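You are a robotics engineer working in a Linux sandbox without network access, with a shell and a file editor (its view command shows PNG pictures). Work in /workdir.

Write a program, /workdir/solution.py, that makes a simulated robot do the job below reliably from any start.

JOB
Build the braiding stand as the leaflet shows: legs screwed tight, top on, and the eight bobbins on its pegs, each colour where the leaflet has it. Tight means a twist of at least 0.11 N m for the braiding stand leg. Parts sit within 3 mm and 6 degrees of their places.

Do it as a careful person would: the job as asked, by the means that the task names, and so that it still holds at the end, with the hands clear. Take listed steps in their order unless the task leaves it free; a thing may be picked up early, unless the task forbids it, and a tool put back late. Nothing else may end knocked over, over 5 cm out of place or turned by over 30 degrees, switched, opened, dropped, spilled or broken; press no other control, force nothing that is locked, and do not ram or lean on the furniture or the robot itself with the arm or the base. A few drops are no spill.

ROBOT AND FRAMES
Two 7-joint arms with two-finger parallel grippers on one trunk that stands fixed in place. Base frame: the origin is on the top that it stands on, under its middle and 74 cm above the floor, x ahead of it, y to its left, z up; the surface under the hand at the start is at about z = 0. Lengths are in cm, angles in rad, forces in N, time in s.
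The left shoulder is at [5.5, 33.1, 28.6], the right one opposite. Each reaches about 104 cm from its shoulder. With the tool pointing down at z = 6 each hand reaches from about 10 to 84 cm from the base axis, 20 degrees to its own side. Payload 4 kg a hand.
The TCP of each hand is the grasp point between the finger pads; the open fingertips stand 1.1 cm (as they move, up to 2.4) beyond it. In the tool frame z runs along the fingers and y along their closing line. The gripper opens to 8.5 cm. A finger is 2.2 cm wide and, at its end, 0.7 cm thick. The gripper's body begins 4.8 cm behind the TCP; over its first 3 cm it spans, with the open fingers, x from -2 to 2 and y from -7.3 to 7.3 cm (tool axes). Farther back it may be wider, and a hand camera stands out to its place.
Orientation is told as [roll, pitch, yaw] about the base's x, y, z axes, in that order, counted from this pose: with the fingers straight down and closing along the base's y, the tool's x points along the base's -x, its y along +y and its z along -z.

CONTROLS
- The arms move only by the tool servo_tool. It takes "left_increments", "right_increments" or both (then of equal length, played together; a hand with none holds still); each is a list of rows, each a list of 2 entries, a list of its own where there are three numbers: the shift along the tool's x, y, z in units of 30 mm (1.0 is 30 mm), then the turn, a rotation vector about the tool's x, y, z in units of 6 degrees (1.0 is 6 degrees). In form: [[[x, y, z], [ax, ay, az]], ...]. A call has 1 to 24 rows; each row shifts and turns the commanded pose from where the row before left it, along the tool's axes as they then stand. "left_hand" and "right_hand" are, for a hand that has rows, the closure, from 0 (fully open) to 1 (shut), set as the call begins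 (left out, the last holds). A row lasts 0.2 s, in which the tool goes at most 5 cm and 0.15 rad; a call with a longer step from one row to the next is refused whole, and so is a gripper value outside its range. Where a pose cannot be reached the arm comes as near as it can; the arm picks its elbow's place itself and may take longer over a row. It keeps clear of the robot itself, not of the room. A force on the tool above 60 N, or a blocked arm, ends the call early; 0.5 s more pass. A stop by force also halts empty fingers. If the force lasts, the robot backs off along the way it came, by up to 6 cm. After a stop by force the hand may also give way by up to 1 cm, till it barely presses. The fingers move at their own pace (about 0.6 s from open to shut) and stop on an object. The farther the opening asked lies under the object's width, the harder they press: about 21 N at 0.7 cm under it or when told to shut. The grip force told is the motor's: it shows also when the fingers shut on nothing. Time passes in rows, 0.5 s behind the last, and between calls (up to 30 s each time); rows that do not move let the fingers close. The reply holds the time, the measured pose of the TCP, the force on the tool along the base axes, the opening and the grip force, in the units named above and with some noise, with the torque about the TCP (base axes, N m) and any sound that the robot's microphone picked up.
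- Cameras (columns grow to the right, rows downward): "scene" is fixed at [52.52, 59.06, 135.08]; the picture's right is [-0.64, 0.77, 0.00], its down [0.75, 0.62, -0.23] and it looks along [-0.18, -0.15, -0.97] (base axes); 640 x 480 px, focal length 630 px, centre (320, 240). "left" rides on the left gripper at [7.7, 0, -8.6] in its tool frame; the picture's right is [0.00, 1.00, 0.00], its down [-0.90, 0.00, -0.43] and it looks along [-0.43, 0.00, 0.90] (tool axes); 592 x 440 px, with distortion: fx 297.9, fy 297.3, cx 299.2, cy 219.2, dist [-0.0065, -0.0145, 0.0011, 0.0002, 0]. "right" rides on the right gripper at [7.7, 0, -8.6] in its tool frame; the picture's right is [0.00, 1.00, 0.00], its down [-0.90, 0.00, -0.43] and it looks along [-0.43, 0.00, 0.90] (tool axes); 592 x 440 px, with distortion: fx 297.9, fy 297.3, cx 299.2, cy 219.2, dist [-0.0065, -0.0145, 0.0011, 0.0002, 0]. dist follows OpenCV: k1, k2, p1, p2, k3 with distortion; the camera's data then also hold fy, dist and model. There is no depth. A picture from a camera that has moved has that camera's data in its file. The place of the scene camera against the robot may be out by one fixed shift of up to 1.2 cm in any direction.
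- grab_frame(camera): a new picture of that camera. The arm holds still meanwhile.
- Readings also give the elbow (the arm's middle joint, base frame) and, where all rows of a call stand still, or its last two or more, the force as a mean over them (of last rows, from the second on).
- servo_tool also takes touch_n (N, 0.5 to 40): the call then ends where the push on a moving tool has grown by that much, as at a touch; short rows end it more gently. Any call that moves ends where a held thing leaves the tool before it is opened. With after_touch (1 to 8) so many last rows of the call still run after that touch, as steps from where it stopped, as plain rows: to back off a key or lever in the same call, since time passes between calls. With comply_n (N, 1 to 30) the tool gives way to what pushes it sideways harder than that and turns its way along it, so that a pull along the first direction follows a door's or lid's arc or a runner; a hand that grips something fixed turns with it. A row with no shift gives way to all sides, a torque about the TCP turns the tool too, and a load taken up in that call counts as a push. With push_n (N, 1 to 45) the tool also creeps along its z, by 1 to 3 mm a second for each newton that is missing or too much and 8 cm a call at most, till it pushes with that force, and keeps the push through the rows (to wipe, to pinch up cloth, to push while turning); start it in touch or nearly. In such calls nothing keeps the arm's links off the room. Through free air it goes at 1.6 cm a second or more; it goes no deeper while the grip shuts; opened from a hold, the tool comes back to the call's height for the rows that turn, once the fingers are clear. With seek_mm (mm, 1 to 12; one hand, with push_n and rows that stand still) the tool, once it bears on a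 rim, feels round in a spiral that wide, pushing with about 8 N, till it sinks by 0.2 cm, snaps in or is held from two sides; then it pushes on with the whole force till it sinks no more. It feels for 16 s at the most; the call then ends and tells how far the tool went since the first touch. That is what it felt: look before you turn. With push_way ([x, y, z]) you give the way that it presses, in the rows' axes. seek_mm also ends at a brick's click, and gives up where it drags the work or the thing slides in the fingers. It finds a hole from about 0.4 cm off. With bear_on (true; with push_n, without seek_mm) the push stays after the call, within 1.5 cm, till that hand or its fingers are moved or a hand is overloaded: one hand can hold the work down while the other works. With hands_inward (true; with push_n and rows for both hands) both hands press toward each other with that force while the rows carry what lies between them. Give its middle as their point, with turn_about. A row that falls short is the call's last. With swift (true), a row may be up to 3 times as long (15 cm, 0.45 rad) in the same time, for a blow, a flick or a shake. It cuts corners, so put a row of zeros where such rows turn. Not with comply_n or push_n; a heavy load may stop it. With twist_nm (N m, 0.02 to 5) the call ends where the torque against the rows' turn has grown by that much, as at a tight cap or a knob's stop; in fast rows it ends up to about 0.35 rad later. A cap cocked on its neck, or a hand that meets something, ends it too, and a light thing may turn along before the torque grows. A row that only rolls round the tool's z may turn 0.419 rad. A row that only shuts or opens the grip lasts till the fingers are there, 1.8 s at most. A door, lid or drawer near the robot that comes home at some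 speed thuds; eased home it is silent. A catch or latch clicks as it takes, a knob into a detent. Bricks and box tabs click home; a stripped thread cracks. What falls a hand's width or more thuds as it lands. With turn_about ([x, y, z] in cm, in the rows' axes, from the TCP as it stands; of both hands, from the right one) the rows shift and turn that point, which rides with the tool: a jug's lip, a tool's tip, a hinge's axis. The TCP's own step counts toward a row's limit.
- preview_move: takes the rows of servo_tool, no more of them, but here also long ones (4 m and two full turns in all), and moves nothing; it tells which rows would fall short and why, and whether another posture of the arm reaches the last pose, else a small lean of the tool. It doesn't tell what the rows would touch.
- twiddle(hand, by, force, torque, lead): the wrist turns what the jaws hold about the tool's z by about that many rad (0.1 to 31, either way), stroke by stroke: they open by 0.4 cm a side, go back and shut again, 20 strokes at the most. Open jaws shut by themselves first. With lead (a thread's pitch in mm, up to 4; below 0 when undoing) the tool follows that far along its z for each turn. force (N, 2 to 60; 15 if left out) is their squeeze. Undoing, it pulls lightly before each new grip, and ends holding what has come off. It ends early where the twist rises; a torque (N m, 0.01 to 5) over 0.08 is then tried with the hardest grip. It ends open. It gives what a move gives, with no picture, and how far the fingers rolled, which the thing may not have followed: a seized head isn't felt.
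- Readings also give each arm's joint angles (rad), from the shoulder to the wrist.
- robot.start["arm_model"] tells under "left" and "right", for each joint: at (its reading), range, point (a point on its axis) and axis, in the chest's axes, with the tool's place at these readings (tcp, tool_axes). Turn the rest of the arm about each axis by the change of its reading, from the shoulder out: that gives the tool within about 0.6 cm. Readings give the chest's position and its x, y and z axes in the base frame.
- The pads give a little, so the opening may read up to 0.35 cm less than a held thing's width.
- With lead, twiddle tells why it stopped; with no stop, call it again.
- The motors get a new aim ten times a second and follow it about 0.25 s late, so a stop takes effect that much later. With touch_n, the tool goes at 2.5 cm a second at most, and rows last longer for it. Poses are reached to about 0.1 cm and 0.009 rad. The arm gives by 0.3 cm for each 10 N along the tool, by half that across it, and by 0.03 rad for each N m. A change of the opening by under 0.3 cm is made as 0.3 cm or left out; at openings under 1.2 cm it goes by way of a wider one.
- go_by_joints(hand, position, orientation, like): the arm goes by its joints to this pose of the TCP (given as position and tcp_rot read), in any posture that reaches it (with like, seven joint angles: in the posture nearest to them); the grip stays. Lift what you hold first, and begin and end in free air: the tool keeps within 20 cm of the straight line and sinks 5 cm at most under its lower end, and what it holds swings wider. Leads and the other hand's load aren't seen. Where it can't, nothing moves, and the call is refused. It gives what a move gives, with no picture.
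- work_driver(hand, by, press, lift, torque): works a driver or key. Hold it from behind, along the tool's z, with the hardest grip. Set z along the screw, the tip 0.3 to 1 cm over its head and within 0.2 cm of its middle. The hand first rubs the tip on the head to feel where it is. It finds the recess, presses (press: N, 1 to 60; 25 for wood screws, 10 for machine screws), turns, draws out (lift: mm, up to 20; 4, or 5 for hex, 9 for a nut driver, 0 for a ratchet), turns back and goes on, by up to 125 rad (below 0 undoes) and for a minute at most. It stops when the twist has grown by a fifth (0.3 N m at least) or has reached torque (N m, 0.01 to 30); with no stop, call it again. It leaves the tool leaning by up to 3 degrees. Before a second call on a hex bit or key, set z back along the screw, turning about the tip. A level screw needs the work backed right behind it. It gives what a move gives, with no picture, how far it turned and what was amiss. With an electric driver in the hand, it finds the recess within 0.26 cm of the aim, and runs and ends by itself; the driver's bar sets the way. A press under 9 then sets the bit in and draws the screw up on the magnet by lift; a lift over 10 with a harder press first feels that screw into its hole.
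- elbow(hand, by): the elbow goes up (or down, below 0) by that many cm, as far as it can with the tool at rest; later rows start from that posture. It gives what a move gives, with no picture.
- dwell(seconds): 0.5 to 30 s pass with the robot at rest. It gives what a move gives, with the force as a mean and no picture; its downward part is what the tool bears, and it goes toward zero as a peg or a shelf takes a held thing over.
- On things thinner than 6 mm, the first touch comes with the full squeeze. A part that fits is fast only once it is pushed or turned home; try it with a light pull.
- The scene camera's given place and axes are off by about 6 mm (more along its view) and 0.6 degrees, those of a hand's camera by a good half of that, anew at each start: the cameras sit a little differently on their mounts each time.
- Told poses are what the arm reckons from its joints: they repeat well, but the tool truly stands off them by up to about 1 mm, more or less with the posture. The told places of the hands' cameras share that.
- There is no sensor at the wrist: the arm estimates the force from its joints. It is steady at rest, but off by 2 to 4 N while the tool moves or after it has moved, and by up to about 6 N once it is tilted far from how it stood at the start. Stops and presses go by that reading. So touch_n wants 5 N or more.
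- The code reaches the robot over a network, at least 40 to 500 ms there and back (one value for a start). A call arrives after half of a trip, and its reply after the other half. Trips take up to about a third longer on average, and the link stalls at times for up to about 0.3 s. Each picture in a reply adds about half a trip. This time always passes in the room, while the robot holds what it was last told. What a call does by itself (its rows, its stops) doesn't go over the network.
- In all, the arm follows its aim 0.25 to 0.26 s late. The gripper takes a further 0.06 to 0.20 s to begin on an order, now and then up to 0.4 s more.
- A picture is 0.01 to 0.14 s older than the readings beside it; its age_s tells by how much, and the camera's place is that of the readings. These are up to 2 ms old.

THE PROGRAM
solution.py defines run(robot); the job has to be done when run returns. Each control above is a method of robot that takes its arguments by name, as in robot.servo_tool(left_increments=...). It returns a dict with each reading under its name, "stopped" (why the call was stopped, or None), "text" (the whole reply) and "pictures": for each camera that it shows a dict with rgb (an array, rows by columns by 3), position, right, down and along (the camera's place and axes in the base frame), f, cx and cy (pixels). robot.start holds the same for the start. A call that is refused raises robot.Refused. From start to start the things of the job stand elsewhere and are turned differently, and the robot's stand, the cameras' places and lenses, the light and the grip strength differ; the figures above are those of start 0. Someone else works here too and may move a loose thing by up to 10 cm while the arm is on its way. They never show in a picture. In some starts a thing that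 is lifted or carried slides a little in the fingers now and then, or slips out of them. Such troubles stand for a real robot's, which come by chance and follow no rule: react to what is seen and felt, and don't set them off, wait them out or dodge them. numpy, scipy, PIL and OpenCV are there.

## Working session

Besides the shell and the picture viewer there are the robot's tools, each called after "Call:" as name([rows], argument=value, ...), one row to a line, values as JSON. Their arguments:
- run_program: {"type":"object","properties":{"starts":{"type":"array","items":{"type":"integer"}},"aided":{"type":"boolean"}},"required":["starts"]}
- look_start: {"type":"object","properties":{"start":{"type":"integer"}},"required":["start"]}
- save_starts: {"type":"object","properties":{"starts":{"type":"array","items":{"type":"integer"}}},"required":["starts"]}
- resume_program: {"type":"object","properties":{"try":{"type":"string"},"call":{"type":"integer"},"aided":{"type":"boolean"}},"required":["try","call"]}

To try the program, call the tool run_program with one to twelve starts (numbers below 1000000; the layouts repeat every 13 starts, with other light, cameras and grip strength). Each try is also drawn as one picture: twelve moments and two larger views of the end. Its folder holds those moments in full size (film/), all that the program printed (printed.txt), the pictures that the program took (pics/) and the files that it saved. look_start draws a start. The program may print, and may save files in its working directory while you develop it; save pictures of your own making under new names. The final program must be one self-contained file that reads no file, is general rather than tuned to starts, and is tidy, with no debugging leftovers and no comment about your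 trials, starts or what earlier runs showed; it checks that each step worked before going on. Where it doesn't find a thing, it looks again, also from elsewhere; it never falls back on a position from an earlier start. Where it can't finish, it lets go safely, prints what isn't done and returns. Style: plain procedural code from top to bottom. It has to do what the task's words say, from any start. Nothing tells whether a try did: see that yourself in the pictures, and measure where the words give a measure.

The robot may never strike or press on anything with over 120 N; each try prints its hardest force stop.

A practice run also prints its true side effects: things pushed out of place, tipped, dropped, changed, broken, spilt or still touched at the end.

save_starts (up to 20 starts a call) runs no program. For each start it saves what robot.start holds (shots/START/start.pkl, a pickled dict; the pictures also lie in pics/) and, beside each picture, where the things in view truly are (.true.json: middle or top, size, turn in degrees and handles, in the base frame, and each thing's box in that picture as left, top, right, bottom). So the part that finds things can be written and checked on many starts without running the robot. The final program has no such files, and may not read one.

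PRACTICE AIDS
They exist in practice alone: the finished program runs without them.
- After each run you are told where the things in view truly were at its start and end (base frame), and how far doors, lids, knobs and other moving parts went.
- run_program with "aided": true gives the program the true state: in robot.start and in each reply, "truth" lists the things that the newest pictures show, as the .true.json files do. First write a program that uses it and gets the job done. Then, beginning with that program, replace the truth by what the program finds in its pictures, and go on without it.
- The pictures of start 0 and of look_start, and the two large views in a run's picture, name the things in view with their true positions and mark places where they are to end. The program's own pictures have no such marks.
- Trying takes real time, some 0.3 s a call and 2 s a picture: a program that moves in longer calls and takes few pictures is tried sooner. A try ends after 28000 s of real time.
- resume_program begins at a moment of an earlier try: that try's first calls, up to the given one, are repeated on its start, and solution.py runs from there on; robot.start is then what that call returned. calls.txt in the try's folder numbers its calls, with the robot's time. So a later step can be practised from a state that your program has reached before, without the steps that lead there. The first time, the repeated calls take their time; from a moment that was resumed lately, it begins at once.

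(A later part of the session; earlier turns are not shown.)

```bash
cd /workdir; cat src/a_head.py src/b_plan.py
```

```text
"""Build the braiding stand: four legs, eight bobbins, then the top.

The left arm does the work and finds everything with its own camera.
Lengths are in cm, angles in rad, all in the base frame unless said otherwise.

A "stance" is a tool pose with a level closing line: (x, y, z, azimuth, tilt).
The azimuth is the side that the camera is on; a negative tilt lifts that side.
A "post" is an upright cylinder: (x, y, radius, bottom, top). A "ball" is (x, y, z, radius).
A "thing" is a loose part with its colour and its pose (place and axes).
"""
from types import SimpleNamespace

import cv2
import numpy as np
from scipy.sparse import csr_matrix
from scipy.sparse.csgraph import dijkstra
from scipy.spatial.transform import Rotation

UP = np.array([0.0, 0.0, 1.0])
UPRIGHT = np.eye(3)

# The kit.
FOOT_R, FOOT_H = 11.8, 2.2
LEG_CIRCLE, PEG_CIRCLE = 5.2, 9.21
PEG_R, PEG_TOP = 0.38, 4.6
LEG_BODY, STUD, TENON = 18.0, 1.1, 1.6
PITCH, THREAD = 0.125, 0.375
SEAT = FOOT_H + LEG_BODY
RACK_H, RACK_SHOULDER, TRAY_FLOOR = 4.4, 19.9, 0.4
QUARTERS = [(np.cos(angle), np.sin(angle)) for angle in np.radians(np.arange(45, 360, 90))]
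EIGHTHS = [(np.cos(angle), np.sin(angle)) for angle in np.radians(np.arange(22.5, 360, 45))]

# The parts. A leg is measured from the shoulder under its tenon, the other parts from their undersides.
#   radius, low, high: its size          width, opening, lift: how it is gripped and lifted clear
#   seats: its places on the foot        within: how near to its seat it has to sit
#   shape: its edges, as posts           core: points that show its colour       balls: the room that it takes up
#   footing, toppled, play, sitting: how far it may shift and turn from where it is thought to be,
#   when it stands loose, leans or lies, is in the fingers or is on its seat
LEG = SimpleNamespace(
    name="leg", radius=1.1, low=-LEG_BODY - STUD, high=TENON, width=2.2, opening=4.4, lift=7.5, within=0.25,
    seats=np.array([(LEG_CIRCLE * x, LEG_CIRCLE * y, SEAT) for x, y in QUARTERS]),
    shape=np.array([(0, 0, 1.09, -17.9, -0.1), (0, 0, 0.5, 0, 1.39), (0, 0, 0.32, 1.6, 1.6)]),
    core=np.array([(0, 0, z) for z in np.linspace(-17, 1, 10)]),
    balls=np.array([(0, 0, z, 1.2) for z in np.linspace(-17.9, 0.5, 14)]),
    footing=(0.3, 0.3, 0.1, 0.01, 0.01, 0), toppled=(0.4, 0.4, 0.2, 0.08, 0.08, 0.08),
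    play=(0.2, 0.2, 0.3, 0.01, 0.01, 0), sitting=(0.02, 0.02, 0.5, 0, 0, 0))
BOBBIN = SimpleNamespace(
    name="bobbin", radius=1.8, low=0, high=3.4, width=3.6, opening=4.8, lift=5, within=0.35,
    seats=np.array([(PEG_CIRCLE * x, PEG_CIRCLE * y, FOOT_H) for x, y in EIGHTHS]),
    shape=np.array([(0, 0, 1.8, 2.95, 3.15), (0, 0, 1.6, 0.5, 2.9), (0, 0, 1.8, 0.25, 0.45)]
                   + [(0, 0, radius, 3.37, 3.37) for radius in (1.38, 0.65, 0.4)]),
    core=np.array([(x, y, z) for x, y in QUARTERS for z in (1.2, 2.2, 3.3)]),
    balls=np.array([(0, 0, 1.2, 1.9), (0, 0, 2.2, 1.9)]),
    footing=(0.3, 0.3, 0.2, 0, 0, 0), toppled=(0.4, 0.4, 0.05, 0, 0, 0.08),
    play=(0.2, 0.2, 0.3, 0.02, 0.02, 0), sitting=(0.1, 0.1, 0.3, 0, 0, 0))
TOP = SimpleNamespace(
    name="top", radius=7.8, low=0, high=1.6, width=5.9, opening=7.2, lift=5, within=0.3,
    seats=np.array([(0, 0, SEAT)]),
    shape=np.array([(0, 0, 7.78, 0.3, 1.45), (0, 0, 2.57, 1.58, 1.58)]
                   + [(LEG_CIRCLE * x, LEG_CIRCLE * y, 0.53, 1.58, 1.58) for x, y in QUARTERS]),
    core=np.array([(r * x, r * y, 1.6) for x, y in EIGHTHS for r in (3.4, 7)]),
    balls=np.array([(r * np.cos(a), r * np.sin(a), 0.8, 1.6) for r in (3, 6.6) for a in np.arange(0, 6.2, 0.39)]),
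    footing=(0.5, 0.5, 0, 0, 0, 0.05), toppled=(0.4, 0.4, 0.2, 0.08, 0.08, 0.08),
    play=(0.3, 0.3, 0.3, 0.02, 0.02, 0.02), sitting=(0.1, 0.1, 0.3, 0.02, 0.02, 0.02))

# The work: the order of inserts and pegs, the twist for the legs (N m), and how often a step is tried.
HOLE_ORDER, PEG_ORDER = (1, 0, 2, 3), (4, 3, 2, 1, 0, 7, 6, 5)
TWIST = 0.15
TRIES = 9

# The arm.
UPPER_ARM, FOREARM, WRIST = 42.1, 31.4, 30.95
FULL_OPENING = 8.5
DOWN_POSE = np.diag([-1.0, 1.0, -1.0])
STILL = [[0, 0, 0], [0, 0, 0]]
ALL_ROUND = np.radians(np.arange(0, 360, 4))

# The grips: how far under its shoulder a leg is held and a fallen one's place between the pads; a bobbin's place
# between the pads and the height at which it is held; how far from its middle and how high the top is held.
LEG_GRIP, LEG_PINCH = 1.4, (0, 0, 1.45)
PINCH, BOBBIN_GRIP = (0, 0, 1.6), 2.1
BOBBIN_TILTS = np.radians([-64, -58, -52, -46, -40, -34, -28])
TOP_GRIP, TOP_GRIP_Z = 4.73, 2.07
# A choice is a score, a stance and whether the wrist is flipped. One that scores under HOPELESS cannot be used.
HOPELESS, NO_CHOICE = -20, (-99, None, None)

# Where the hand looks from: (bearing from the shoulder in degrees, distance, height), and stances for the leaflet.
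LOOKOUTS = [(10, 25, 32), (-45, 25, 36), (-78, 23, 36), (62, 28, 32),
            (-22, 33, 33), (40, 36, 32), (85, 32, 30), (-62, 34, 37)]
READING_STANCES = [(14, 53, 23, 0.15, 0.75), (17, 48, 26, 0.0, 0.7), (14, 58, 22, 0.45, 0.8)]

# The pictures: each colour's range of hue and its least saturation, and the contrast of a faint edge.
HUES = {"wood": (11, 40, 0.16), "pale wood": (28, 40, 0.16), "yellow": (41, 68, 0.3),
        "green": (90, 160, 0.22), "blue": (205, 250, 0.3), "red": (-22, 10, 0.3)}
FAINT = 0.12
# How the leaflet's printed colours differ from the brown that they stand on.
INKS = {"yellow": (0.35, 0.46, -0.81), "blue": (-0.65, -0.1, 0.75),
        "red": (0.78, -0.6, -0.18), "green": (-0.76, 0.64, 0.12)}
# The part of the table that is searched.
CELL = 0.25
TABLE = np.dstack(np.meshgrid(np.arange(-4, 50, CELL), np.arange(-22, 82, CELL), 0.0, indexing="ij"))


class Trouble(Exception):
    """A step did not work."""
# ---------------------------------------------------------------- geometry

def wrap(angle, period=2 * np.pi):
    return (angle + period / 2) % period - period / 2


def heading(angle):
    angle = np.asarray(angle, float)
    return np.stack([np.cos(angle), np.sin(angle), 0 * angle], -1)


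def turn(vector):
    return Rotation.from_rotvec(vector).as_matrix()


def turn_between(a, b):
    """The rotation vector that takes axes a to axes b, in a's frame."""
    return Rotation.from_matrix(a.T @ b).as_rotvec()


def axes_of(stance):
    stance = np.asarray(stance, float)
    side, tilt = heading(stance[..., 3]), stance[..., 4, None]
    x = side * np.cos(tilt) - UP * np.sin(tilt)
    z = -side * np.sin(tilt) - UP * np.cos(tilt)
    return np.stack([x, np.cross(z, x), z], -1)


def stances_at(points, azimuths, tilts, offset=(0, 0, 0)):
    """The stances that put the tool-frame point `offset` on one of the points, with each azimuth and tilt."""
    stances = np.array([(*point, azimuth, tilt) for point in np.atleast_2d(points)
                        for tilt in np.atleast_1d(tilts) for azimuth in np.atleast_1d(azimuths)], float)
    stances[:, :3] -= axes_of(stances) @ offset
    return stances


def raised(stance, by):
    return stance + [0, 0, by, 0, 0]


def bearing_of(way):
    return np.arctan2(way[..., 1], way[..., 0])


def patch(centre, radius, step):
    """A level grid of places within `radius` of the centre."""
    steps = np.arange(-int(radius / step), int(radius / step) + 1) * step
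    return centre + np.array([(x, y, 0) for x in steps for y in steps if np.hypot(x, y) <= radius])


# ---------------------------------------------------------------- what is where

def supposing(state, **changes):
    """A copy of the job or of a thing, with these changes."""
    return SimpleNamespace(**{**vars(state), **changes})


def loose(job, part):
    return [thing for thing in job.loose if thing.part is part]


def without(job, thing):
    return supposing(job, loose=[other for other in job.loose if other is not thing])


def stands(thing):
    return thing.axes[2, 2] > 0.995


def middle(thing):
    return thing.place + (thing.part.low + thing.part.high) / 2 * thing.axes[:, 2]


def turned_over(thing):
    return supposing(thing, place=2 * middle(thing) - thing.place, axes=thing.axes * [1, -1, -1])


def balls_of(thing):
    balls = thing.part.balls
    return np.column_stack([thing.place + balls[:, :3] @ thing.axes.T, balls[:, 3]])


def posts_of(thing):
    x, y, z = thing.place
    if stands(thing):
        return [(x, y, thing.part.radius, z + thing.part.low, z + thing.part.high)]
    return [(x, y, radius, z - radius, z + radius) for x, y, z, radius in balls_of(thing)]


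def seats(job, part):
    """The places of a part on the foot."""
    return job.foot.place + part.seats @ job.foot.axes.T


def built_in(job):
    """The parts that sit on their seats, as things."""
    return [SimpleNamespace(part=part, place=place, axes=job.foot.axes) for part in (LEG, BOBBIN, TOP)
            for k, place in enumerate(seats(job, part)) if (part.name, k) in job.built]


def obstacles(job):
    """Everything known to stand on the table, as posts."""
    x, y, z = job.shoulder
    posts = [(x, y, 5.7, 0, 75), (x, y, 7.3, z - 7, z + 9), (-2, 0, 7.5, 0, 100)]
    if job.foot:
        posts.append((*job.foot.place[:2], FOOT_R, 0, FOOT_H))
        posts += [(x, y, PEG_R, z, PEG_TOP) for k, (x, y, z) in enumerate(seats(job, BOBBIN))
                  if ("bobbin", k) not in job.built]
        posts += [post for thing in built_in(job) for post in posts_of(thing)]
    posts += [(x, y, 3.7, 0, RACK_H) for x, y, _ in job.rack]
    return np.array(posts + [post for thing in job.loose for post in posts_of(thing)])


# ---------------------------------------------------------------- planning

def joints_for(job, stances, flipped):
    """Joint angles of the left arm, elbow up and wrist plain or flipped, and the slack to their limits."""
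    stances = np.atleast_2d(stances)
    axes = axes_of(stances)
    wrist = stances[:, :3] - WRIST * axes[:, :, 2] - job.shoulder
    bearing = bearing_of(wrist)
    span = np.linalg.norm(wrist, axis=1)
    bend = np.arccos(np.clip((span ** 2 - UPPER_ARM ** 2 - FOREARM ** 2) / (2 * UPPER_ARM * FOREARM), -1, 1))
    lean = np.arccos(wrist[:, 2] / span) - np.arctan2(FOREARM * np.sin(bend), UPPER_ARM + FOREARM * np.cos(bend))
    forearm = Rotation.from_euler("ZY", np.stack([bearing, lean + bend], 1)).as_matrix()
    hand = forearm.transpose(0, 2, 1) @ axes
    sign = -1 if flipped else 1
    twist = np.arctan2(sign * hand[:, 1, 2], sign * hand[:, 0, 2])
    flex = np.arccos(np.clip(hand[:, 2, 2], -1, 1))
    roll = np.arctan2(-sign * hand[:, 2, 1], sign * hand[:, 2, 0])
    slack = np.min([2.49 - bend, bend - 0.3, 1.97 - flex, flex - 0.2, 2.9 - abs(twist), 2.9 - abs(roll),
                    2.4 - abs(bearing), (np.hypot(wrist[:, 0], wrist[:, 1]) - 11) / 20], axis=0)
    return np.stack([-bearing, lean, 0 * lean, bend, twist, sign * flex, roll], 1), slack


def unwound(stance, joints):
    """The same stance, with the whole turns of its azimuth as the arm makes them at these joint angles."""
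    near = joints[2] - joints[0] - joints[4] - joints[6]
    return np.array([*stance[:3], near + wrap(stance[3] - near), stance[4]])


def fingertip(opening):
    return np.interp(opening, [3.5, 5, 6.5, 8.5], [2.4, 2.25, 1.9, 1.1])


def hand_balls(opening):
    """The hand as balls in the tool frame: its body and camera, then each finger with its links."""
    half, tip = opening / 2, fingertip(opening)
    knuckle = [np.interp(opening, [0, 3.5, 8.5], values) for values in ([5.1, 5.8, 6.1], [-6.4, -7, -8.5])]
    balls = [(5, 0, -11.3, 1), (5.9, 0, -15, 2.3), (0, 0, -31, 5.5)]
    balls += [(0, 0, z, 3.9) for z in np.arange(-12.5, -28, -3)]
    for s in (-1, 1):
        balls += [(0, s * 3.8, -8.2, 1.6), (0, s, -6.6, 1.9), (0, s * 2, -8.6, 2), (s * 2.2, 0, -11.2, 1.8),
                  (-4.3, s * 0.8, -9, 1.5), (-4.3, s * 0.8, -11, 1.5),
                  (8, s * 0.7, -9.6, 1.9), (5.9, s * 2.4, -15, 2.3)]
        for x in (-0.7, 0.7):
            balls += [(x, s * (half + 0.35), tip - z, 0.4) for z in (0.4, 1.4)]
            balls += [(x, s * (half + 0.9), tip - z, 0.45) for z in (1.0, 1.8, 2.6, 3.4)]
        balls += [(0, s * (half + 0.75), tip - z, 0.6) for z in (1.2, 2.4)]
        for y, z in np.linspace([half + 1.7, tip - 4.7], knuckle, 5):
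            balls.append((0, s * y, z, 1.2 if z > -4 else 0.95))
        for y, z in np.linspace([half + 1.0, tip - 4.5], [1.3, -7.6], 4):
            balls += [(x, s * y, z, 0.8) for x in (-1.2, 1.2)]
    return np.array(balls)


def clearance(stances, balls, posts):
    """The narrowest gap between the balls and the posts, the table or the leaflet behind the arm."""
    stances = np.atleast_2d(stances)
    at = (stances[:, None, :3] + balls[:, :3] @ axes_of(stances).transpose(0, 2, 1)).astype(np.float32)
    gap = np.minimum(at[..., 2], 0.94 * at[..., 0] + 0.33 * np.minimum(at[..., 2], 34))
    for x, y, radius, bottom, top in posts.astype(np.float32):
        out = np.hypot(at[..., 0] - x, at[..., 1] - y) - radius
        over = np.maximum(at[..., 2] - top, bottom - at[..., 2])
        gap = np.minimum(gap, np.minimum(np.maximum(out, over), 0) + np.hypot(out.clip(0), over.clip(0)))
    return (gap - balls[:, 3]).min(1)


def distance(a, b):
    return np.linalg.norm((a - b) * [1, 1, 1, 12, 20], axis=-1)


def find_route(job, start, goal, balls):
    """The shortest chain of stances from start to goal that keeps clear and in reach, or None."""
    posts = obstacles(job)
    ends = np.array([start, goal])
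    end_gap, end_slack = clearance(ends, balls, posts), joints_for(job, ends, job.flipped)[1]

    def good(stances):
        away = distance(stances[:, None], ends)
        gap = np.minimum(1.4, np.where(away < 3, end_gap, end_gap.clip(0) + 0.1 * (away - 3)).min(1) - 0.2)
        slack = np.minimum(0, (end_slack - 0.02 + 0.004 * away).min(1))
        return (clearance(stances, balls, posts) >= gap) & (joints_for(job, stances, job.flipped)[1] >= slack)

    def open_way(a, b):
        stances = np.linspace(a, b, int(distance(a, b) / 1.2) + 3)
        return abs(np.diff(joints_for(job, stances, job.flipped)[0], axis=0)).max() < 0.6 and good(stances).all()

    if open_way(start, goal):
        return [start, goal]
    random = np.random.default_rng(len(posts))
    back = axes_of(ends)[:, :, 2]
    near = [end + [*(way * [-b, -b, 0] + UP * u), 0, 0] for end, way in zip(ends, back)
            for b in (0, 3, 6, 10) for u in (0, 3, 7, 12, 18) if b or u]
    for count, spread in ((300, 1.0), (700, 1.3), (1100, 1.8)):
        share = random.random((12 * count, 1)) * 1.2 - 0.1
        mixed = start + share.clip(0, 1) * (goal - start)
        mixed[::2, :3] += WRIST * (axes_of(mixed)[:, :, 2] - back[0] - share * (back[1] - back[0]))[::2]
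        mixed += random.normal(size=mixed.shape) * [7, 7, 0, 0.3, 0.1] * spread * random.random(share.shape) ** 0.5
        mixed[:, 2] += 16 * spread * random.random(len(mixed)) ** 3
        nodes = np.vstack([near, mixed[joints_for(job, mixed, job.flipped)[1] > 0][:4 * count]])
        nodes = np.vstack([ends, nodes[good(nodes)][:count]])
        length = distance(nodes[:, None], nodes)
        cost = length * (1 + length / 12) * (1 + (nodes[:, None, 2] + nodes[:, 2]) / 40) * (length < 16)
        tried = set()
        for _ in range(count):
            before = dijkstra(csr_matrix(cost), indices=1, return_predecessors=True)[1]
            if before[0] < 0:
                break
            chain = [0]
            while chain[-1] != 1:
                chain.append(before[chain[-1]])
            steps = set(zip(chain, chain[1:]))
            blocked = [(a, b) for a, b in steps - tried if not open_way(nodes[a], nodes[b])]
            tried |= steps
            for a, b in blocked:
                cost[a, b] = cost[b, a] = 0
            if not blocked:
                route = [0]
                while route[-1] < len(chain) - 1:
                    route.append(next(k for k in range(len(chain) - 1, route[-1], -1)
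                                      if k == route[-1] + 1 or open_way(nodes[chain[route[-1]]], nodes[chain[k]])))
                return [nodes[chain[k]] for k in route]
    return None


def room_at(job, stances, opening, lift, flipped):
    """The room that the hand has at each stance and up to `lift` above it, less where the arm can hardly reach."""
    slack = np.min([joints_for(job, raised(stances, by), flipped)[1] for by in (0, lift)], axis=0)
    room, near = np.full(len(stances), -5.0), slack > -0.03
    if near.any():
        balls, posts = hand_balls(opening), obstacles(job)
        gaps = [clearance(raised(stances[near], by), balls, posts) for by in (0, lift / 2, lift)]
        room[near] = np.min([*gaps, 0.3 + np.maximum(15 * slack[near].clip(max=0), -1) + 5 * slack[near]], axis=0)
    return room


def needs_flip(job, stances, flipped):
    """Whether the wrist has to be flipped or wound back on the way to each stance."""
    twist = joints_for(job, stances, flipped)[0][:, 4]
    return (flipped != job.flipped) | (flipped & (twist * job.reading["left_joint angles"][4] < 0))


def choose(job, stances, part, bonus, flip_cost=0.0, postures=(False, True)):
    """The best of these stances for the hand: its score (-99 if none has room), itself and the wrist's posture.

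    Several lists of stances stand for moves, from the first list through the others."""
    moves, options = stances.reshape(-1, *stances.shape[-2:]), []
    for flipped in postures:
        room = np.min([room_at(job, some, part.opening, part.lift, flipped) for some in moves], axis=0)
        twists = np.array([joints_for(job, some, flipped)[0][:, [4, 6]] for some in moves])
        scores = room.clip(max=0.8) + bonus - flip_cost * needs_flip(job, moves[0], flipped)
        scores[(room < -0.15) | (np.ptp(twists, axis=0).max(1) > 2)] = -99
        options.append((scores.max(), moves[0, scores.argmax()], flipped))
    print("choose", [(round(o[0], 2), o[1].round(2).tolist(), o[2]) for o in options])  # dev
    return max(options, key=lambda option: option[0])


def gate(job, flipped):
    """A stance high in front of the arm, where the wrist is nearly straight and can be flipped."""
    return stances_at(job.shoulder + [29, 3, 25], 0.1, -1.38 if flipped else -0.52, (0, 0, -WRIST))[0]
```

```bash
cd /workdir; cat src/c_move.py src/d_see.py
```

```text
# ---------------------------------------------------------------- moving

def tool_pose(job, hand="left"):
    reading = job.reading
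    axes = Rotation.from_euler("xyz", reading[hand + "_tcp_rot"]).as_matrix() @ DOWN_POSE
    return np.array(reading[hand + "_position"], float), axes


def stance_now(job):
    place, axes = tool_pose(job)
    azimuth = np.arctan2(axes[0, 1], -axes[1, 1])
    tilt = np.arctan2(-axes[:, 2] @ heading(azimuth), -axes[2, 2])
    return unwound([*place, azimuth, tilt], job.reading["left_joint angles"])


def way_to(job, stance):
    """A stance as the goal of a move, in the wrist's present posture."""
    return unwound(stance, joints_for(job, stance, job.flipped)[0][0])


def pose_of(stance):
    return np.array(stance[:3], float), axes_of(stance)


def rows_through(poses):
    return [[(a.T @ (q - p) / 3).tolist(), (turn_between(a, b) / np.radians(6)).tolist()]
            for (p, a), (q, b) in zip(poses, poses[1:])]


def send(job, rows, hand="left", **options):
    """Play the rows; tell whether they ran to their end."""
    for first in range(0, len(rows), 24):
        job.reading = job.robot.servo_tool(**{hand + "_increments": rows[first:first + 24]}, **options)
        if job.reading["stopped"] or "out of reach" in job.reading["text"]:
            return False
    return True


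def glide(job, place, axes, step=2.5, rest=0, hand="left", **options):
    """Go straight to a pose."""
    start, start_axes = tool_pose(job, hand)
    vector = turn_between(start_axes, axes)
    count = int(max(np.linalg.norm(place - start) / step, np.linalg.norm(vector) / 0.13)) + 1
    poses = [(start + t * (place - start), start_axes @ turn(t * vector)) for t in np.linspace(0, 1, count + 1)]
    return send(job, rows_through(poses) + [STILL] * rest, hand, **options)


def settle(job, place, axes, points=((0, 0, 0),), within=0.06):
    """Nudge the tool until these tool-frame points are where the pose puts them, unless it bears on something."""
    for _ in range(3):
        now, now_axes = tool_pose(job)
        off = np.linalg.norm(now - place + np.array(points) @ (now_axes - axes).T, axis=1).max()
        if off < within or job.reading["left_contact_force"][2] > 9:
            return
        glide(job, place, axes, step=1.0, rest=1)


def set_opening(job, opening):
    send(job, [STILL], left_hand=float(np.clip(1 - opening / FULL_OPENING, 0, 1)))


def load(job):
    """The held thing in the base frame."""
    place, axes = tool_pose(job)
    return supposing(job.held, place=place + axes @ job.held.place, axes=axes @ job.held.axes)


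def in_hand(job, thing):
    """A thing in the tool frame."""
    place, axes = tool_pose(job)
    return supposing(thing, place=axes.T @ (thing.place - place), axes=axes.T @ thing.axes)


def hand_and_load(job):
    balls = hand_balls(job.reading["left_opening"])
    return np.vstack([balls, balls_of(job.held)]) if job.held else balls


def shift(job, way, step=1.5, **options):
    """Move the tool straight without turning it."""
    place, axes = tool_pose(job)
    return glide(job, place + way, axes, step, **options)


def keep_elbow_up(job):
    """Lift the elbow if it has drifted down to one side, where the plans do not expect the arm."""
    lean = joints_for(job, stance_now(job), job.flipped)[0][0, 1]
    sag = job.shoulder[2] + UPPER_ARM * np.cos(lean) - job.reading["left_elbow"][2]
    if sag > 2:
        print("elbow", round(sag, 1), job.reading["left_position"], job.reading["left_joint angles"])  # dev
        job.reading = job.robot.elbow(hand="left", by=sag + 1)
        print("elbow after", job.reading["left_position"], job.reading["left_joint angles"], job.reading["stopped"])  # dev


def follow(job, route):
    """Move along a route, the slower the less room there is."""
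    balls, posts = hand_and_load(job), obstacles(job)
    poses = [tool_pose(job)]
    for a, b in zip(route, route[1:]):
        stances = np.linspace(a, b, int(distance(a, b) / 0.8) + 2)
        step = np.clip(1.2 * clearance(stances, balls, posts), 1.0, 3.0 if job.held else 4.2)
        change = abs(stances[1] - stances[0])
        rows = np.maximum(np.linalg.norm(change[:3]) / step, np.hypot(*change[3:]) / (0.11 if job.held else 0.135))
        clock = np.cumsum(rows) - rows[0]
        shares = np.interp(np.linspace(0, clock[-1], int(clock[-1]) + 2), clock, np.linspace(0, 1, len(clock)))
        poses += [pose_of(a + share * (b - a)) for share in [*shares[1:], 1]]
    for first in range(0, len(poses) - 1, 14):
        if not send(job, rows_through(poses[first:first + 15])):
            return False
        keep_elbow_up(job)
    return True


def go_by_joints(job, stance, flipped):
    angles = Rotation.from_matrix(axes_of(stance) @ DOWN_POSE).as_euler("xyz")
    job.reading = job.robot.go_by_joints(hand="left", position=stance[:3].tolist(), orientation=angles.tolist(),
                                         like=joints_for(job, stance, flipped)[0][0].tolist())
    job.flipped = flipped


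def go_round(job, goal):
    """Go to a stance by a clear way; tell whether there is one."""
    route = find_route(job, stance_now(job), way_to(job, goal), hand_and_load(job))
    if route and not follow(job, route):
        raise Trouble("the arm stopped on its way: " + str(job.reading["stopped"] or "out of reach"))
    return bool(route)


def pass_gate(job, flipped):
    """Bring the arm into a plain posture at the gate."""
    if not go_round(job, gate(job, job.flipped)):
        raise Trouble("the hand finds no way out")
    go_by_joints(job, gate(job, flipped), flipped)


def travel(job, goal, flipped=False):
    """Bring the hand to a stance, by way of the gate if the wrist has to be flipped or there is no other way."""
    if needs_flip(job, goal, flipped)[0] or not go_round(job, goal):
        pass_gate(job, flipped)
        if not go_round(job, goal):
            raise Trouble("there is no clear way for the hand")
# ---------------------------------------------------------------- seeing

def look(job):
    """Take a picture with the left hand's camera; prepare its colours, its edges and where the hand leaves it open."""
    picture = job.robot.grab_frame(camera="left")["pictures"]["left"]
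    rgb = cv2.GaussianBlur(picture["rgb"].astype(np.float32), (0, 0), 0.7) + 1
    if job.grey is None:
        job.grey = np.median((rgb / rgb.mean(2, keepdims=True))[:260].reshape(-1, 3), axis=0)
    rgb /= job.grey * np.percentile(rgb[:260], 70)
    hue, saturation, value = cv2.split(cv2.cvtColor(rgb, cv2.COLOR_RGB2HSV))
    colours = {name: (((hue - low) % 360 < high - low) & (saturation > least) & (value > 0.16)).astype(np.float32)
               for name, (low, high, least) in HUES.items()}
    tone = np.log(rgb + 0.15)
    tone = 2 * tone - 1.3 * tone.mean(2, keepdims=True)
    across, down = cv2.Sobel(tone, -1, 1, 0) / 4, cv2.Sobel(tone, -1, 0, 1) / 4
    edges = np.dstack([(across ** 2 - down ** 2).sum(2), 2 * (across * down).sum(2)])
    edges /= (across ** 2 + down ** 2).sum(2, keepdims=True) + FAINT ** 2
    view = SimpleNamespace(picture=picture, colours=colours, value=value, tone=tone, edges=edges)
    aim(view, job.mount)
    place, axes = tool_pose(job)
    half, tip = job.reading["left_opening"] / 2, fingertip(job.reading["left_opening"])
    hand = ((value < 0.5) & (saturation < 0.3)).astype(np.uint8)
    hand[:int(project(view, place + 2.6 * axes[:, 2] + 1.1 * axes[:, 0])[1])] = 0
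    for side in (-1, 1):
        pad = [(x, side * (half + y), tip - z) for x in (-1.1, 1.1) for y in (0.1, 0.8) for z in (0, 3.8)]
        cv2.fillConvexPoly(hand, cv2.convexHull(project(view, place + pad @ axes.T).astype(np.int32)), 1)
    hand[[0, -1]] = hand[:, [0, -1]] = 1
    hand = cv2.dilate(cv2.morphologyEx(hand, cv2.MORPH_CLOSE, np.ones((7, 7))), np.ones((5, 5)))
    view.open = 1 - hand.astype(np.float32)
    return view


def aim(view, mount):
    """Set the view's place and axes: as told, put right by the error of the camera's mount."""
    told = np.array([view.picture[name] for name in ("right", "down", "along")]).T
    view.place, view.axes = view.picture["position"] + told @ mount[:3], told @ turn(mount[3:])


def project(view, points):
    lens, seen = view.picture, (points - view.place) @ view.axes
    x, y = (seen[..., k] / seen[..., 2].clip(0.5) for k in (0, 1))
    k1, k2, p1, p2, k3 = lens["dist"]
    r2 = (x * x + y * y).clip(0, 2)
    gain = 1 + r2 * (k1 + r2 * (k2 + r2 * k3))
    pixels = np.stack([lens["f"] * (x * gain + 2 * p1 * x * y + p2 * (r2 + 2 * x * x)) + lens["cx"],
                       lens["fy"] * (y * gain + 2 * p2 * x * y + p1 * (r2 + 2 * y * y)) + lens["cy"]], -1)
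    return np.where(seen[..., 2:] > 0.5, pixels, -999)


def sample(image, pixels):
    flat = np.resize(pixels.astype(np.float32), (pixels.size // 2000 + 1, 1000, 2))
    values = cv2.remap(image, flat, None, cv2.INTER_LINEAR).reshape(-1, *image.shape[2:])
    return values[:pixels.size // 2].reshape(*pixels.shape[:-1], *image.shape[2:])


def hidden(points, eye, posts):
    """Which points lie behind a post, as seen from the eye."""
    x, y, z = np.ascontiguousarray(points.reshape(-1, 3).T, np.float32)
    dx, dy, dz = np.ascontiguousarray((eye - points).reshape(-1, 3).T + 1e-5, np.float32)
    level, behind = dx * dx + dy * dy + 1e-12, np.zeros(len(x), bool)
    passing = x * dy - y * dx
    for post_x, post_y, radius, bottom, top in np.array(posts, np.float32):
        if top - bottom > 0.1:
            k = np.flatnonzero((post_x * dy - post_y * dx - passing) ** 2 < radius ** 2 * level)
            off_x, off_y = post_x - x[k], post_y - y[k]
            ends = (bottom + 0.03 - z[k]) / dz[k], (top - 0.03 - z[k]) / dz[k]
            first, last = np.minimum(*ends).clip(0, 1), np.maximum(*ends).clip(0, 1)
            nearest = ((off_x * dx[k] + off_y * dy[k]) / level[k]).clip(first, last)
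            behind[k] |= (last > first) & (np.hypot(nearest * dx[k] - off_x, nearest * dy[k] - off_y) < radius - 0.02)
    return behind.reshape(points.shape[:-1])


def outline(view, shape, places, axes, posts):
    """Points on the edges of a shape at each of its poses, their pixels, their normals and how much each counts."""
    eye = ((view.place - places)[:, None] @ axes)
    points, steps = [], []
    for x, y, radius, bottom, top in shape:
        round_about = heading(np.linspace(0, 2 * np.pi, int(14 + 9 * radius), endpoint=False))
        for z in {bottom, top}:
            points.append(0 * eye + [x, y, z] + radius * round_about)
            steps.append(0 * eye + np.cross(UP, round_about) * 2 * np.pi * radius / len(round_about))
        if top - bottom > 1:
            heights, step = np.linspace(bottom + 0.2, top - 0.2, int(4 + 1.5 * (top - bottom)), retstep=True)
            toward = np.arctan2(eye[..., 1] - y, eye[..., 0] - x)
            aside = np.arccos(radius / np.hypot(eye[..., 0] - x, eye[..., 1] - y).clip(radius))
            for side in (-1, 1):
                points.append([x, y, 0] + radius * heading(toward + side * aside) + heights[:, None] * UP)
                steps.append(0 * points[-1] + step * UP * (aside[..., None] > 0))
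    points, steps = np.concatenate(points, 1), np.concatenate(steps, 1)
    counts = ~hidden(points, eye, shape)
    points, steps = places[:, None] + points @ axes.transpose(0, 2, 1), steps @ axes.transpose(0, 2, 1)
    pixels = project(view, points)
    along = (project(view, points + 0.01 * steps) - pixels) * 100
    length = np.linalg.norm(along, axis=-1) + 1e-9
    counts = counts * ~hidden(points, view.place, posts) * (sample(view.open, pixels) > 0.99) * (length / 3).clip(0, 1)
    return points, pixels, along[..., ::-1] * [1, -1] / length[..., None], counts


def match(views, shape, places, axes, posts, blur):
    """How well the edges in the views bear out each pose, from about 0 to 1."""
    axes = np.broadcast_to(axes, (len(places), 3, 3))
    score, total = 0, 8
    for view in views:
        _, pixels, normals, counts = outline(view, shape, places, axes, posts)
        edges = sample(cv2.GaussianBlur(view.edges, (0, 0), blur), pixels)
        x, y = normals[..., 0], normals[..., 1]
        score = score + (counts * (edges[..., 0] * (x * x - y * y) + edges[..., 1] * 2 * x * y)).sum(1)
        total = total + counts.sum(1)
    return score / total


def fit(job, views, shape, place, axes, spread, posts, reaches=(6, 3, 2), with_mount=False):
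    """Draw a shape onto the edges in the views; `spread` tells how far it may shift and turn.

    Gives the pose, the share of its edges that were found, and how many edge points were in sight."""
    scale = np.array([*spread, *with_mount * np.array([0.4, 0.4, 0.4, 0.008, 0.008, 0.008])])
    gone = np.zeros(12)
    for reach in reaches:
        offsets, parts = np.arange(-reach - 1.5, reach + 1.6, 0.5), []
        for view in views:
            points, pixels, normals, counts = (a[0] for a in outline(view, shape, place[None], axes[None], posts))
            points, pixels, normals, counts = (a[counts > 0] for a in (points, pixels, normals, counts))
            tones = sample(view.tone, pixels[:, None] + offsets[:, None] * normals[:, None])
            seen = (points - view.place) @ view.axes
            slope = np.column_stack([normals, -(normals * seen[:, :2]).sum(1) / seen[:, 2]])
            slope *= view.picture["f"] / seen[:, 2:]
            turned = slope @ view.axes.T
            slopes = np.hstack([turned, np.cross(points - place, turned), -slope, -np.cross(seen, slope)])
            parts.append((np.linalg.norm(tones[:, 4:] - tones[:, :-4], axis=2), counts, slopes * scale))
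        steps, counts, slopes = (np.concatenate(a) for a in zip(*parts))
        before, peak, after = steps[:, :-2], steps[:, 1:-1], steps[:, 2:]
        strength = (peak > before) * (peak >= after) * peak ** 2 / (peak ** 2 + FAINT ** 2)
        at = offsets[3:-3] + 0.25 * ((after - before) / (2 * peak - before - after).clip(1e-6)).clip(-1, 1)
        change = np.zeros(12)
        for width in np.geomspace(reach / 2, max(reach / 6, 0.6), 7):
            pull = strength * np.exp(-0.5 * ((at - (slopes @ change)[:, None]) / width) ** 2)
            weight = counts / (pull.sum(1) + 0.3)
            change = np.linalg.solve((slopes.T * weight * pull.sum(1)) @ slopes + 2 * np.eye(12),
                                     slopes.T @ (weight * (pull * at).sum(1)) - 2 * gone)
        gone += change
        place, axes = place + (change * scale)[:3], turn((change * scale)[3:6]) @ axes
        if with_mount:
            job.mount = job.mount + (change * scale)[6:]
            for view in views:
                aim(view, job.mount)
    found = (strength * (abs(at - (slopes @ change)[:, None]) < 1)).max(1)
    return SimpleNamespace(place=place, axes=axes, found=counts @ found / (counts.sum() + 1), sight=counts.sum())
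```

```bash
cd /workdir; cat src/e_find.py
```

```text
# ---------------------------------------------------------------- finding

def share(views, colour, points, posts):
    """How often the views show this colour at these points, and how often they show the points at all."""
    hits, sight = 0, 0
    for view in views:
        pixels = project(view, points)
        seen = sample(view.open, pixels) * ~hidden(points, view.place, posts)
        hits, sight = hits + seen * sample(view.colours[colour], pixels), sight + seen
    return hits / (sight + 1e-6), sight


def tint(views, thing, places, axes, posts):
    """The share of a thing's core that shows its colour, for each of these poses."""
    shown, sight = share(views, thing.colour, places[:, None] + thing.part.core @ axes.transpose(0, 2, 1), posts)
    return ((shown * sight).sum(1) + 1) / (sight.sum(1) + 2)


def band(image, inner, outer):
    """The mean of a map of the table over a ring round each place."""
    steps = np.arange(-int(outer / CELL), int(outer / CELL) + 1) * CELL
    kernel = (np.hypot(steps, steps[:, None]) >= inner) & (np.hypot(steps, steps[:, None]) <= outer)
    return cv2.filter2D(image.astype(np.float32), -1, kernel / kernel.sum(), borderType=cv2.BORDER_CONSTANT)


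def peaks(score, least, apart, count):
    """The table's best places by this score, the best first."""
    score, places = score.copy(), []
    while len(places) < count and score.max() > least:
        places.append(TABLE[np.unravel_index(score.argmax(), score.shape)].copy())
        score[np.linalg.norm(TABLE - places[-1], axis=2) < apart] = least
    return places


def bare(posts):
    """A map of where none of the posts stands on the table."""
    return np.all([np.hypot(TABLE[..., 0] - x, TABLE[..., 1] - y) > radius for x, y, radius, _, _ in posts], axis=0)


def best_views(views, point, posts):
    """The three views that show a place best."""
    def worth(view):
        return share([view], "wood", patch(point, 3, 1), posts)[1].mean() / np.linalg.norm(view.place - point)

    return sorted(views, key=worth)[-3:]


def spin(views, shape, place, axes, turns, posts):
    """The axes, turned about their own z by at most `turns`, that fit the views best."""
    options = axes @ turn(np.arange(-turns, turns + 0.01, 0.035)[:, None] * UP)
    return options[match(views, shape, np.tile(place, (len(options), 1)), options, posts, 1.5).argmax()]


def foot_shape(job):
    """The foot with all that is on it."""
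    shape = [(0, 0, FOOT_R, 0.1, FOOT_H - 0.1)]
    shape += [(x, y, radius, FOOT_H, FOOT_H) for k, (x, y, _) in enumerate(LEG.seats) for radius in (0.45, 0.79)
              if ("leg", k) not in job.built]
    shape += [(x, y, PEG_R, z, PEG_TOP - 0.15) for k, (x, y, z) in enumerate(BOBBIN.seats)
              if ("bobbin", k) not in job.built]
    shape += [post + [x, y, 0, z, z] for part in (LEG, BOBBIN, TOP) for k, (x, y, z) in enumerate(part.seats)
              for post in part.shape[:4] if (part.name, k) in job.built]
    return np.array(shape)


def fit_foot(job, views, foot, turns, reach, least):
    """The foot near this pose, or None if less than the share `least` of its edges shows."""
    shape, doubt = foot_shape(job), 0.0 if job.mount.any() else 1.0
    posts = [*obstacles(supposing(job, foot=None)), *(posts_of(load(job)) if job.held else [])]
    rim = fit(job, views, shape[:1], foot.place, UPRIGHT, (1, 1, doubt, 0, 0, 0),
              [*posts, *obstacles(supposing(job, foot=foot))[4:]], (reach, reach / 2))
    axes = spin(views, shape[1:], rim.place, foot.axes, turns, posts)
    foot = fit(job, views, shape, rim.place, axes, (0.5, 0.5, doubt, 0, 0, 0.05), posts, (5, 3, 2))
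    print("foot", round(foot.found, 2), round(foot.sight), round(rim.found, 2), foot.place.round(2), round(np.degrees(bearing_of(foot.axes[:, 0])), 1))  # dev
    return supposing(foot, place=foot.place * [1, 1, 0]) if foot.found > least and foot.sight > 60 else None


def find_foot(job, views):
    """Search the whole table for the foot."""
    wood = share(views, "wood", TABLE + FOOT_H * UP, obstacles(job)[:3])[0]
    axes = job.foot.axes if job.foot else UPRIGHT
    for place in peaks(band(wood, 0, FOOT_R - 0.5) - band(wood, FOOT_R + 0.6, FOOT_R + 2), 0.25, 2, 4):
        foot = fit_foot(job, views, SimpleNamespace(place=place, axes=axes), np.pi / 4, 14, 0.42)
        if foot:
            return foot
    return None


def calibrate(job, views):
    """Work out how the camera truly sits on the hand from views of the foot from several sides."""
    job.foot = fit(job, views, foot_shape(job), job.foot.place, job.foot.axes, (1, 1, 0, 0, 0, 0.1),
                   obstacles(supposing(job, foot=None)), (14, 10, 6, 4, 3, 2, 2), with_mount=True)
    print("calibrate", round(job.foot.found, 2), job.mount.round(3))  # dev
    if job.foot.found < 0.45:
        job.mount = np.zeros(6)
        raise Trouble("the views of the foot do not agree")


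def resting_poses(part, middles, floors, leans, sides):
    """The poses in which a part rests on one of the floors, leaning by these angles (degrees) to so many sides."""
    axes = turn([np.radians(lean) * heading(2 * np.pi * k / sides)
                 for lean in leans for k in range(sides if lean else 1)])
    rise = abs(axes[:, 2, 2]).clip(0, 1)
    heights = np.array(floors)[:, None] + (part.high - part.low) / 2 * rise + part.radius * np.sqrt(1 - rise ** 2)
    places = (middles * [1, 1, 0])[:, None, None] + heights[..., None] * UP - (part.low + part.high) / 2 * axes[:, :, 2]
    return places.reshape(-1, 3), np.broadcast_to(axes, (*places.shape, 3)).reshape(-1, 3, 3)


def slide(views, leg, posts):
    """A leg's pose, slid along its axis or turned end for end, at which its ends show most plainly."""
    options = []
    for way in [leg] if leg.axes[2, 2] > 0.5 else [leg, turned_over(leg)]:
        places = way.place + np.arange(-6.6, 6.7, 0.2)[:, None] * way.axes[:, 2]
        edges = match(views, LEG.shape, places, way.axes, posts, 1.2)
        tenon, stud = (share(views, "wood", places + z * way.axes[:, 2], posts)[0] for z in (0.8, LEG.low + 0.5))
        scores = 3 * edges[3:-3] - edges[:-6] - edges[6:] + 0.15 * (tenon - stud)[3:-3] * (leg.axes[2, 2] < 0.5)
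        options.append((scores.max(), places[3 + scores.argmax()], way.axes))
    return max(options, key=lambda option: option[0])[1:]


def fit_thing(job, views, thing, places, axes, posts, starts=1, blur=1.2):
    """The thing as it fits the views best, starting from the likeliest of these poses; `found` tells how well."""
    part, axes = thing.part, np.broadcast_to(axes, (len(places), 3, 3))
    tints = tint(views, thing, places, axes, posts)
    likely = np.argsort(-tints)[:1200]
    scores = match(views, part.shape, places[likely], axes[likely], posts, blur) + 0.3 * tints[likely]
    fits = []
    for _ in range(starts):
        best = likely[scores.argmax()]
        seen = supposing(thing, place=places[best], axes=axes[best])
        spread = part.footing if seen.axes[2, 2] > 0.999 else part.toppled
        if part is TOP:
            seen = fit(job, views, part.shape[:2], seen.place, seen.axes, spread, posts, (12, 6, 3))
            seen.axes = spin(views, part.shape[2:], seen.place, seen.axes, np.pi / 4, posts)
        elif part is LEG and len(views) > 1:
            seen = fit(job, views, part.shape, seen.place, seen.axes, spread, posts, (3.3 * blur, 3))
            seen.place, seen.axes = slide(views, supposing(seen, part=LEG), posts)
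        seen = fit(job, views, part.shape, seen.place, seen.axes, spread, posts, (3.3 * blur, 3, 2))
        seen = supposing(thing, **vars(seen))
        seen.shown = tint(views, seen, seen.place[None], seen.axes[None], posts)[0]  # dev
        seen.found *= seen.sight > 30 and tint(views, seen, seen.place[None], seen.axes[None], posts)[0] > 0.48
        fits.append(seen)
        scores[axes[likely, :, 2] @ axes[best, :, 2] > 0.99] -= 1
    seen = max(fits, key=lambda seen: seen.found)
    print(part.name, thing.colour, [round(float(f.found), 2) for f in fits], "tint %.2f" % seen.shown, round(seen.sight), middle(seen).round(2), seen.axes[:, 2].round(2))  # dev
    return seen


def lacking(job, part, colour):
    """How many such parts are neither built in nor known to lie about."""
    built = [k for name, k in job.built if name == part.name and (part is not BOBBIN or job.plan[k] == colour)]
    about = [thing for thing in loose(job, part) if thing.colour == colour]
    return (2 if part is BOBBIN else len(part.seats)) - len(built) - len(about)


def book(job, thing):
    """Note a thing that was found: as built in if it sits on a seat of its own, else as loose."""
    part = thing.part
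    off = np.linalg.norm(seats(job, part) - thing.place, axis=1)
    seat = int(off.argmin())
    near = off[seat] < part.within + (THREAD if part is LEG else 0)
    if near and stands(thing) and (part is not BOBBIN or job.plan[seat] == thing.colour):
        job.built.add((part.name, seat))
    else:
        job.loose.append(thing)


def book_best(job, things, least):
    """Note the best of these fits, as many as are lacking, but none in the place of something else."""
    for thing in sorted(things, key=lambda thing: -thing.found):
        apart = all(np.linalg.norm(middle(thing) - middle(other)) > 2.1 for other in job.loose + built_in(job))
        if thing.found > least and apart and lacking(job, thing.part, thing.colour):
            book(job, thing)


def find_top(job, views):
    """Look for the top: flat or leaning on the table, or else on the legs."""
    top, posts = SimpleNamespace(part=TOP, colour="wood"), obstacles(job)
    wood = share(views, "wood", TABLE + 2.5 * UP, posts[:3])[0] * bare(posts)
    score = band(wood, 2.8, TOP.radius - 0.5) - band(wood, TOP.radius + 0.6, TOP.radius + 2) - band(wood, 0, 1) / 2
    guesses = [(centre, [0]) for centre in peaks(score, 0.15, 4, 3)] + [(job.foot.place, [SEAT, SEAT + TENON])]
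    for centre, floors in guesses:
        if lacking(job, TOP, "wood"):
            poses = resting_poses(TOP, patch(centre, 3.5, 0.7), floors, (0, 9, 18, 27), 10)
            plainest = best_views(views, centre + floors[0] * UP, posts)
            book_best(job, [fit_thing(job, plainest, top, *poses, posts, 3, 2.5)], 0.45)


def find_standing_legs(job, views):
    """Look for legs that stand in the rack or in the foot."""
    leg, posts = SimpleNamespace(part=LEG, colour="wood"), obstacles(job)
    wood, sight = share(views, "wood", TABLE[::2, ::2, None] + np.arange(7, 20, 3)[:, None] * UP, posts[:3])
    solid = ((wood * sight).sum(2) > 0.85 * sight.sum(2)) & (sight.sum(2) > 3.5)
    solid = (cv2.resize(solid.astype(np.uint8), TABLE.shape[1::-1]) > 0) & bare(posts[:4])
    score = np.zeros(solid.shape)
    if solid.any():
        score[solid] = match(views, LEG.shape, TABLE[solid] + RACK_SHOULDER * UP, UPRIGHT, posts, 1.5)
    guesses = [place + RACK_SHOULDER * UP for place in peaks(score, 0.1, 2.5, 8)]
    if job.rack:
        guesses += [seat + THREAD * UP for k, seat in enumerate(seats(job, LEG)) if ("leg", k) not in job.built]
    for _ in range(lacking(job, LEG, "wood")):
        legs = [fit_thing(job, views, leg, patch(guess, 0.4, 0.12), UPRIGHT, obstacles(job)) for guess in guesses]
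        known = [thing.place for thing in job.loose + built_in(job)]
        legs = [leg for leg in legs if leg.found > 0.25 and abs(leg.place[2] - SEAT) < 0.9
                and all(np.linalg.norm(leg.place - place) > 2 for place in known)]
        best = max(legs, key=lambda leg: leg.found * min(leg.sight, 100), default=None)
        if best is None or best.found < 0.42:
            break
        book(job, best)
        guesses = [leg.place for leg in legs if np.linalg.norm(leg.place - best.place) > 2]


def find_stray_leg(job, views, floor, leans, sides):
    """Look for a leg that rests on this floor and leans by about these angles."""
    leg, posts = SimpleNamespace(part=LEG, colour="pale wood"), obstacles(job)
    height = floor + 1.2 + 10 * np.cos(np.radians(np.mean(leans)))
    wood = share(views, leg.colour, TABLE + height * UP, posts)[0] * bare(posts[posts[:, 4] > height + 0.5])
    places = peaks(band(wood, 0, 0.8), 0.55, 1.4, 60)
    if places:
        poses = resting_poses(LEG, np.vstack([patch(place, 0.6, 0.55) for place in places]), [floor], leans, sides)
        book_best(job, [supposing(fit_thing(job, views, leg, *poses, posts, 3, 2.5), colour="wood")], 0.48)


def find_bobbins(job, views, colour, leans, step, least):
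    """Look for bobbins on the tray, the table or the foot that lean by about these angles."""
    bobbin, posts = SimpleNamespace(part=BOBBIN, colour=colour), obstacles(job)
    known = [(*middle(thing)[:2], 3, 0, 0) for thing in job.loose + built_in(job) if thing.part is BOBBIN]
    score = band(share(views, colour, TABLE + 2.8 * UP, posts)[0], 0, 1.8) * bare([*posts[:3], *known])
    fits = []
    for centre in peaks(score, 0.15, 3.2, 4):
        if sum(seen.found > 0.55 for seen in fits) < lacking(job, BOBBIN, colour):
            in_tray = not job.tray or np.linalg.norm((job.tray - centre)[:, :2], axis=1).min() < 5.3
            poses = resting_poses(BOBBIN, patch(centre, 1.6, step), (TRAY_FLOOR * in_tray, FOOT_H), leans, 16)
            plainest = best_views(views, centre + 2 * UP, posts)
            fits.append(fit_thing(job, plainest, bobbin, *poses, posts, len(leans), 1.6))
    book_best(job, fits, least)


def take_stock(job, views):
    """Find all that is still needed in these views; give the name of what is missing, or None."""
    groups = [views] if job.mount.any() else [[view] for view in views]
    foot = next(filter(None, (find_foot(job, group) for group in groups)), None)
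    if foot is None:
        return "foot"
    job.foot = foot
    if not job.mount.any():
        calibrate(job, views)
    job.loose = []
    if lacking(job, LEG, "wood"):
        find_standing_legs(job, views)
    racked = [leg.place for leg in loose(job, LEG) if leg.place[2] < RACK_SHOULDER + 1]
    if len(racked) == 4 or not job.rack:
        job.rack = racked
    find_top(job, views)
    for leans, step, least in (([0], 0.3, 0.52), ([0, 22, 70, 90], 0.4, 0.4)):
        for colour in INKS:
            if lacking(job, BOBBIN, colour):
                find_bobbins(job, views, colour, leans, step, least)
    for floor, leans, sides in ((0, (78, 84, 90), 72), (FOOT_H, (84, 90), 72), (0, (5, 10, 16), 16)):
        if lacking(job, LEG, "wood"):
            find_stray_leg(job, views, floor, leans, sides)
    kinds = [(LEG, "wood"), *((BOBBIN, colour) for colour in INKS), (TOP, "wood")]
    print("stock", sorted(job.built), [(t.part.name[0] + t.colour[0], middle(t).round(1).tolist(), round(float(t.axes[2, 2]), 2)) for t in job.loose])  # dev
    return next((part.name for part, colour in kinds if lacking(job, part, colour)), None)


def fit_load(job, view):
    """Measure how the held part lies in the fingers."""
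    thing = load(job)
    side = heading(stance_now(job)[3])
    slides = np.array([out * side + up * UP for out in np.arange(-1.2, 1.3, 0.1) for up in np.arange(-2, 0.7, 0.2)])
    scores = match([view], thing.part.shape, thing.place + slides, thing.axes, [], 1.5)
    start = thing.place + slides[(scores - 0.03 * np.linalg.norm(slides, axis=1)).argmax()]
    seen = fit(job, [view], thing.part.shape, start, thing.axes, thing.part.play, [], (10, 6, 3, 2))
    print("load", round(seen.found, 2), round(seen.sight), (seen.place - thing.place).round(2), np.degrees(seen.axes[:2, 2]).round(1))  # dev
    if seen.found < (0.33 if thing.part is LEG else 0.45):
        raise Trouble(f"the {thing.part.name} is not in the fingers as it was")
    job.held = in_hand(job, supposing(thing, place=seen.place, axes=seen.axes))


def read_plan(view):
    """The colour of each peg, from the leaflet's round picture of the stand from above; None if it is not plain."""
    printed = cv2.morphologyEx(view.colours["wood"].astype(np.uint8), cv2.MORPH_OPEN, np.ones((3, 3)))
    contours = cv2.findContours(printed, cv2.RETR_EXTERNAL, cv2.CHAIN_APPROX_NONE)[0]
    for rim in [cv2.convexHull(contour)[:, 0] for contour in contours if len(contour) > 130]:
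        if len(rim) < 12:
            continue
        centre, sizes, angle = cv2.fitEllipse(rim)
        squeeze = turn(np.radians(angle) * UP)[:2, :2] * np.array(sizes) / 2
        radii = np.linalg.norm(np.linalg.solve(squeeze, (rim - centre).T), axis=0)
        if radii.std() > 0.03 or min(sizes) < 0.6 * max(sizes):
            continue
        right = np.linalg.solve(squeeze, view.axes[1, :2])
        angles = np.arctan2(right[1], right[0]) + np.pi / 2 - (np.arange(120).reshape(8, 15, 1) + 0.5) * np.pi / 60
        ring = np.linspace(0.66, 0.9, 8)[:, None] * heading(angles)[..., :2]
        tones = sample(view.tone, centre + ring @ squeeze.T).reshape(8, -1, 3)
        tints = (tones - np.median(tones, axis=(0, 1))).mean(1)
        tints -= tints.mean(1, keepdims=True)
        likeness = tints @ np.array(list(INKS.values())).T / np.linalg.norm(tints, axis=1, keepdims=True)
        plan = [list(INKS)[k] for k in likeness.argmax(1)]
        if likeness.max(1).min() > 0.7 and all(plan.count(name) == 2 for name in INKS):
            return plan
    return None
```

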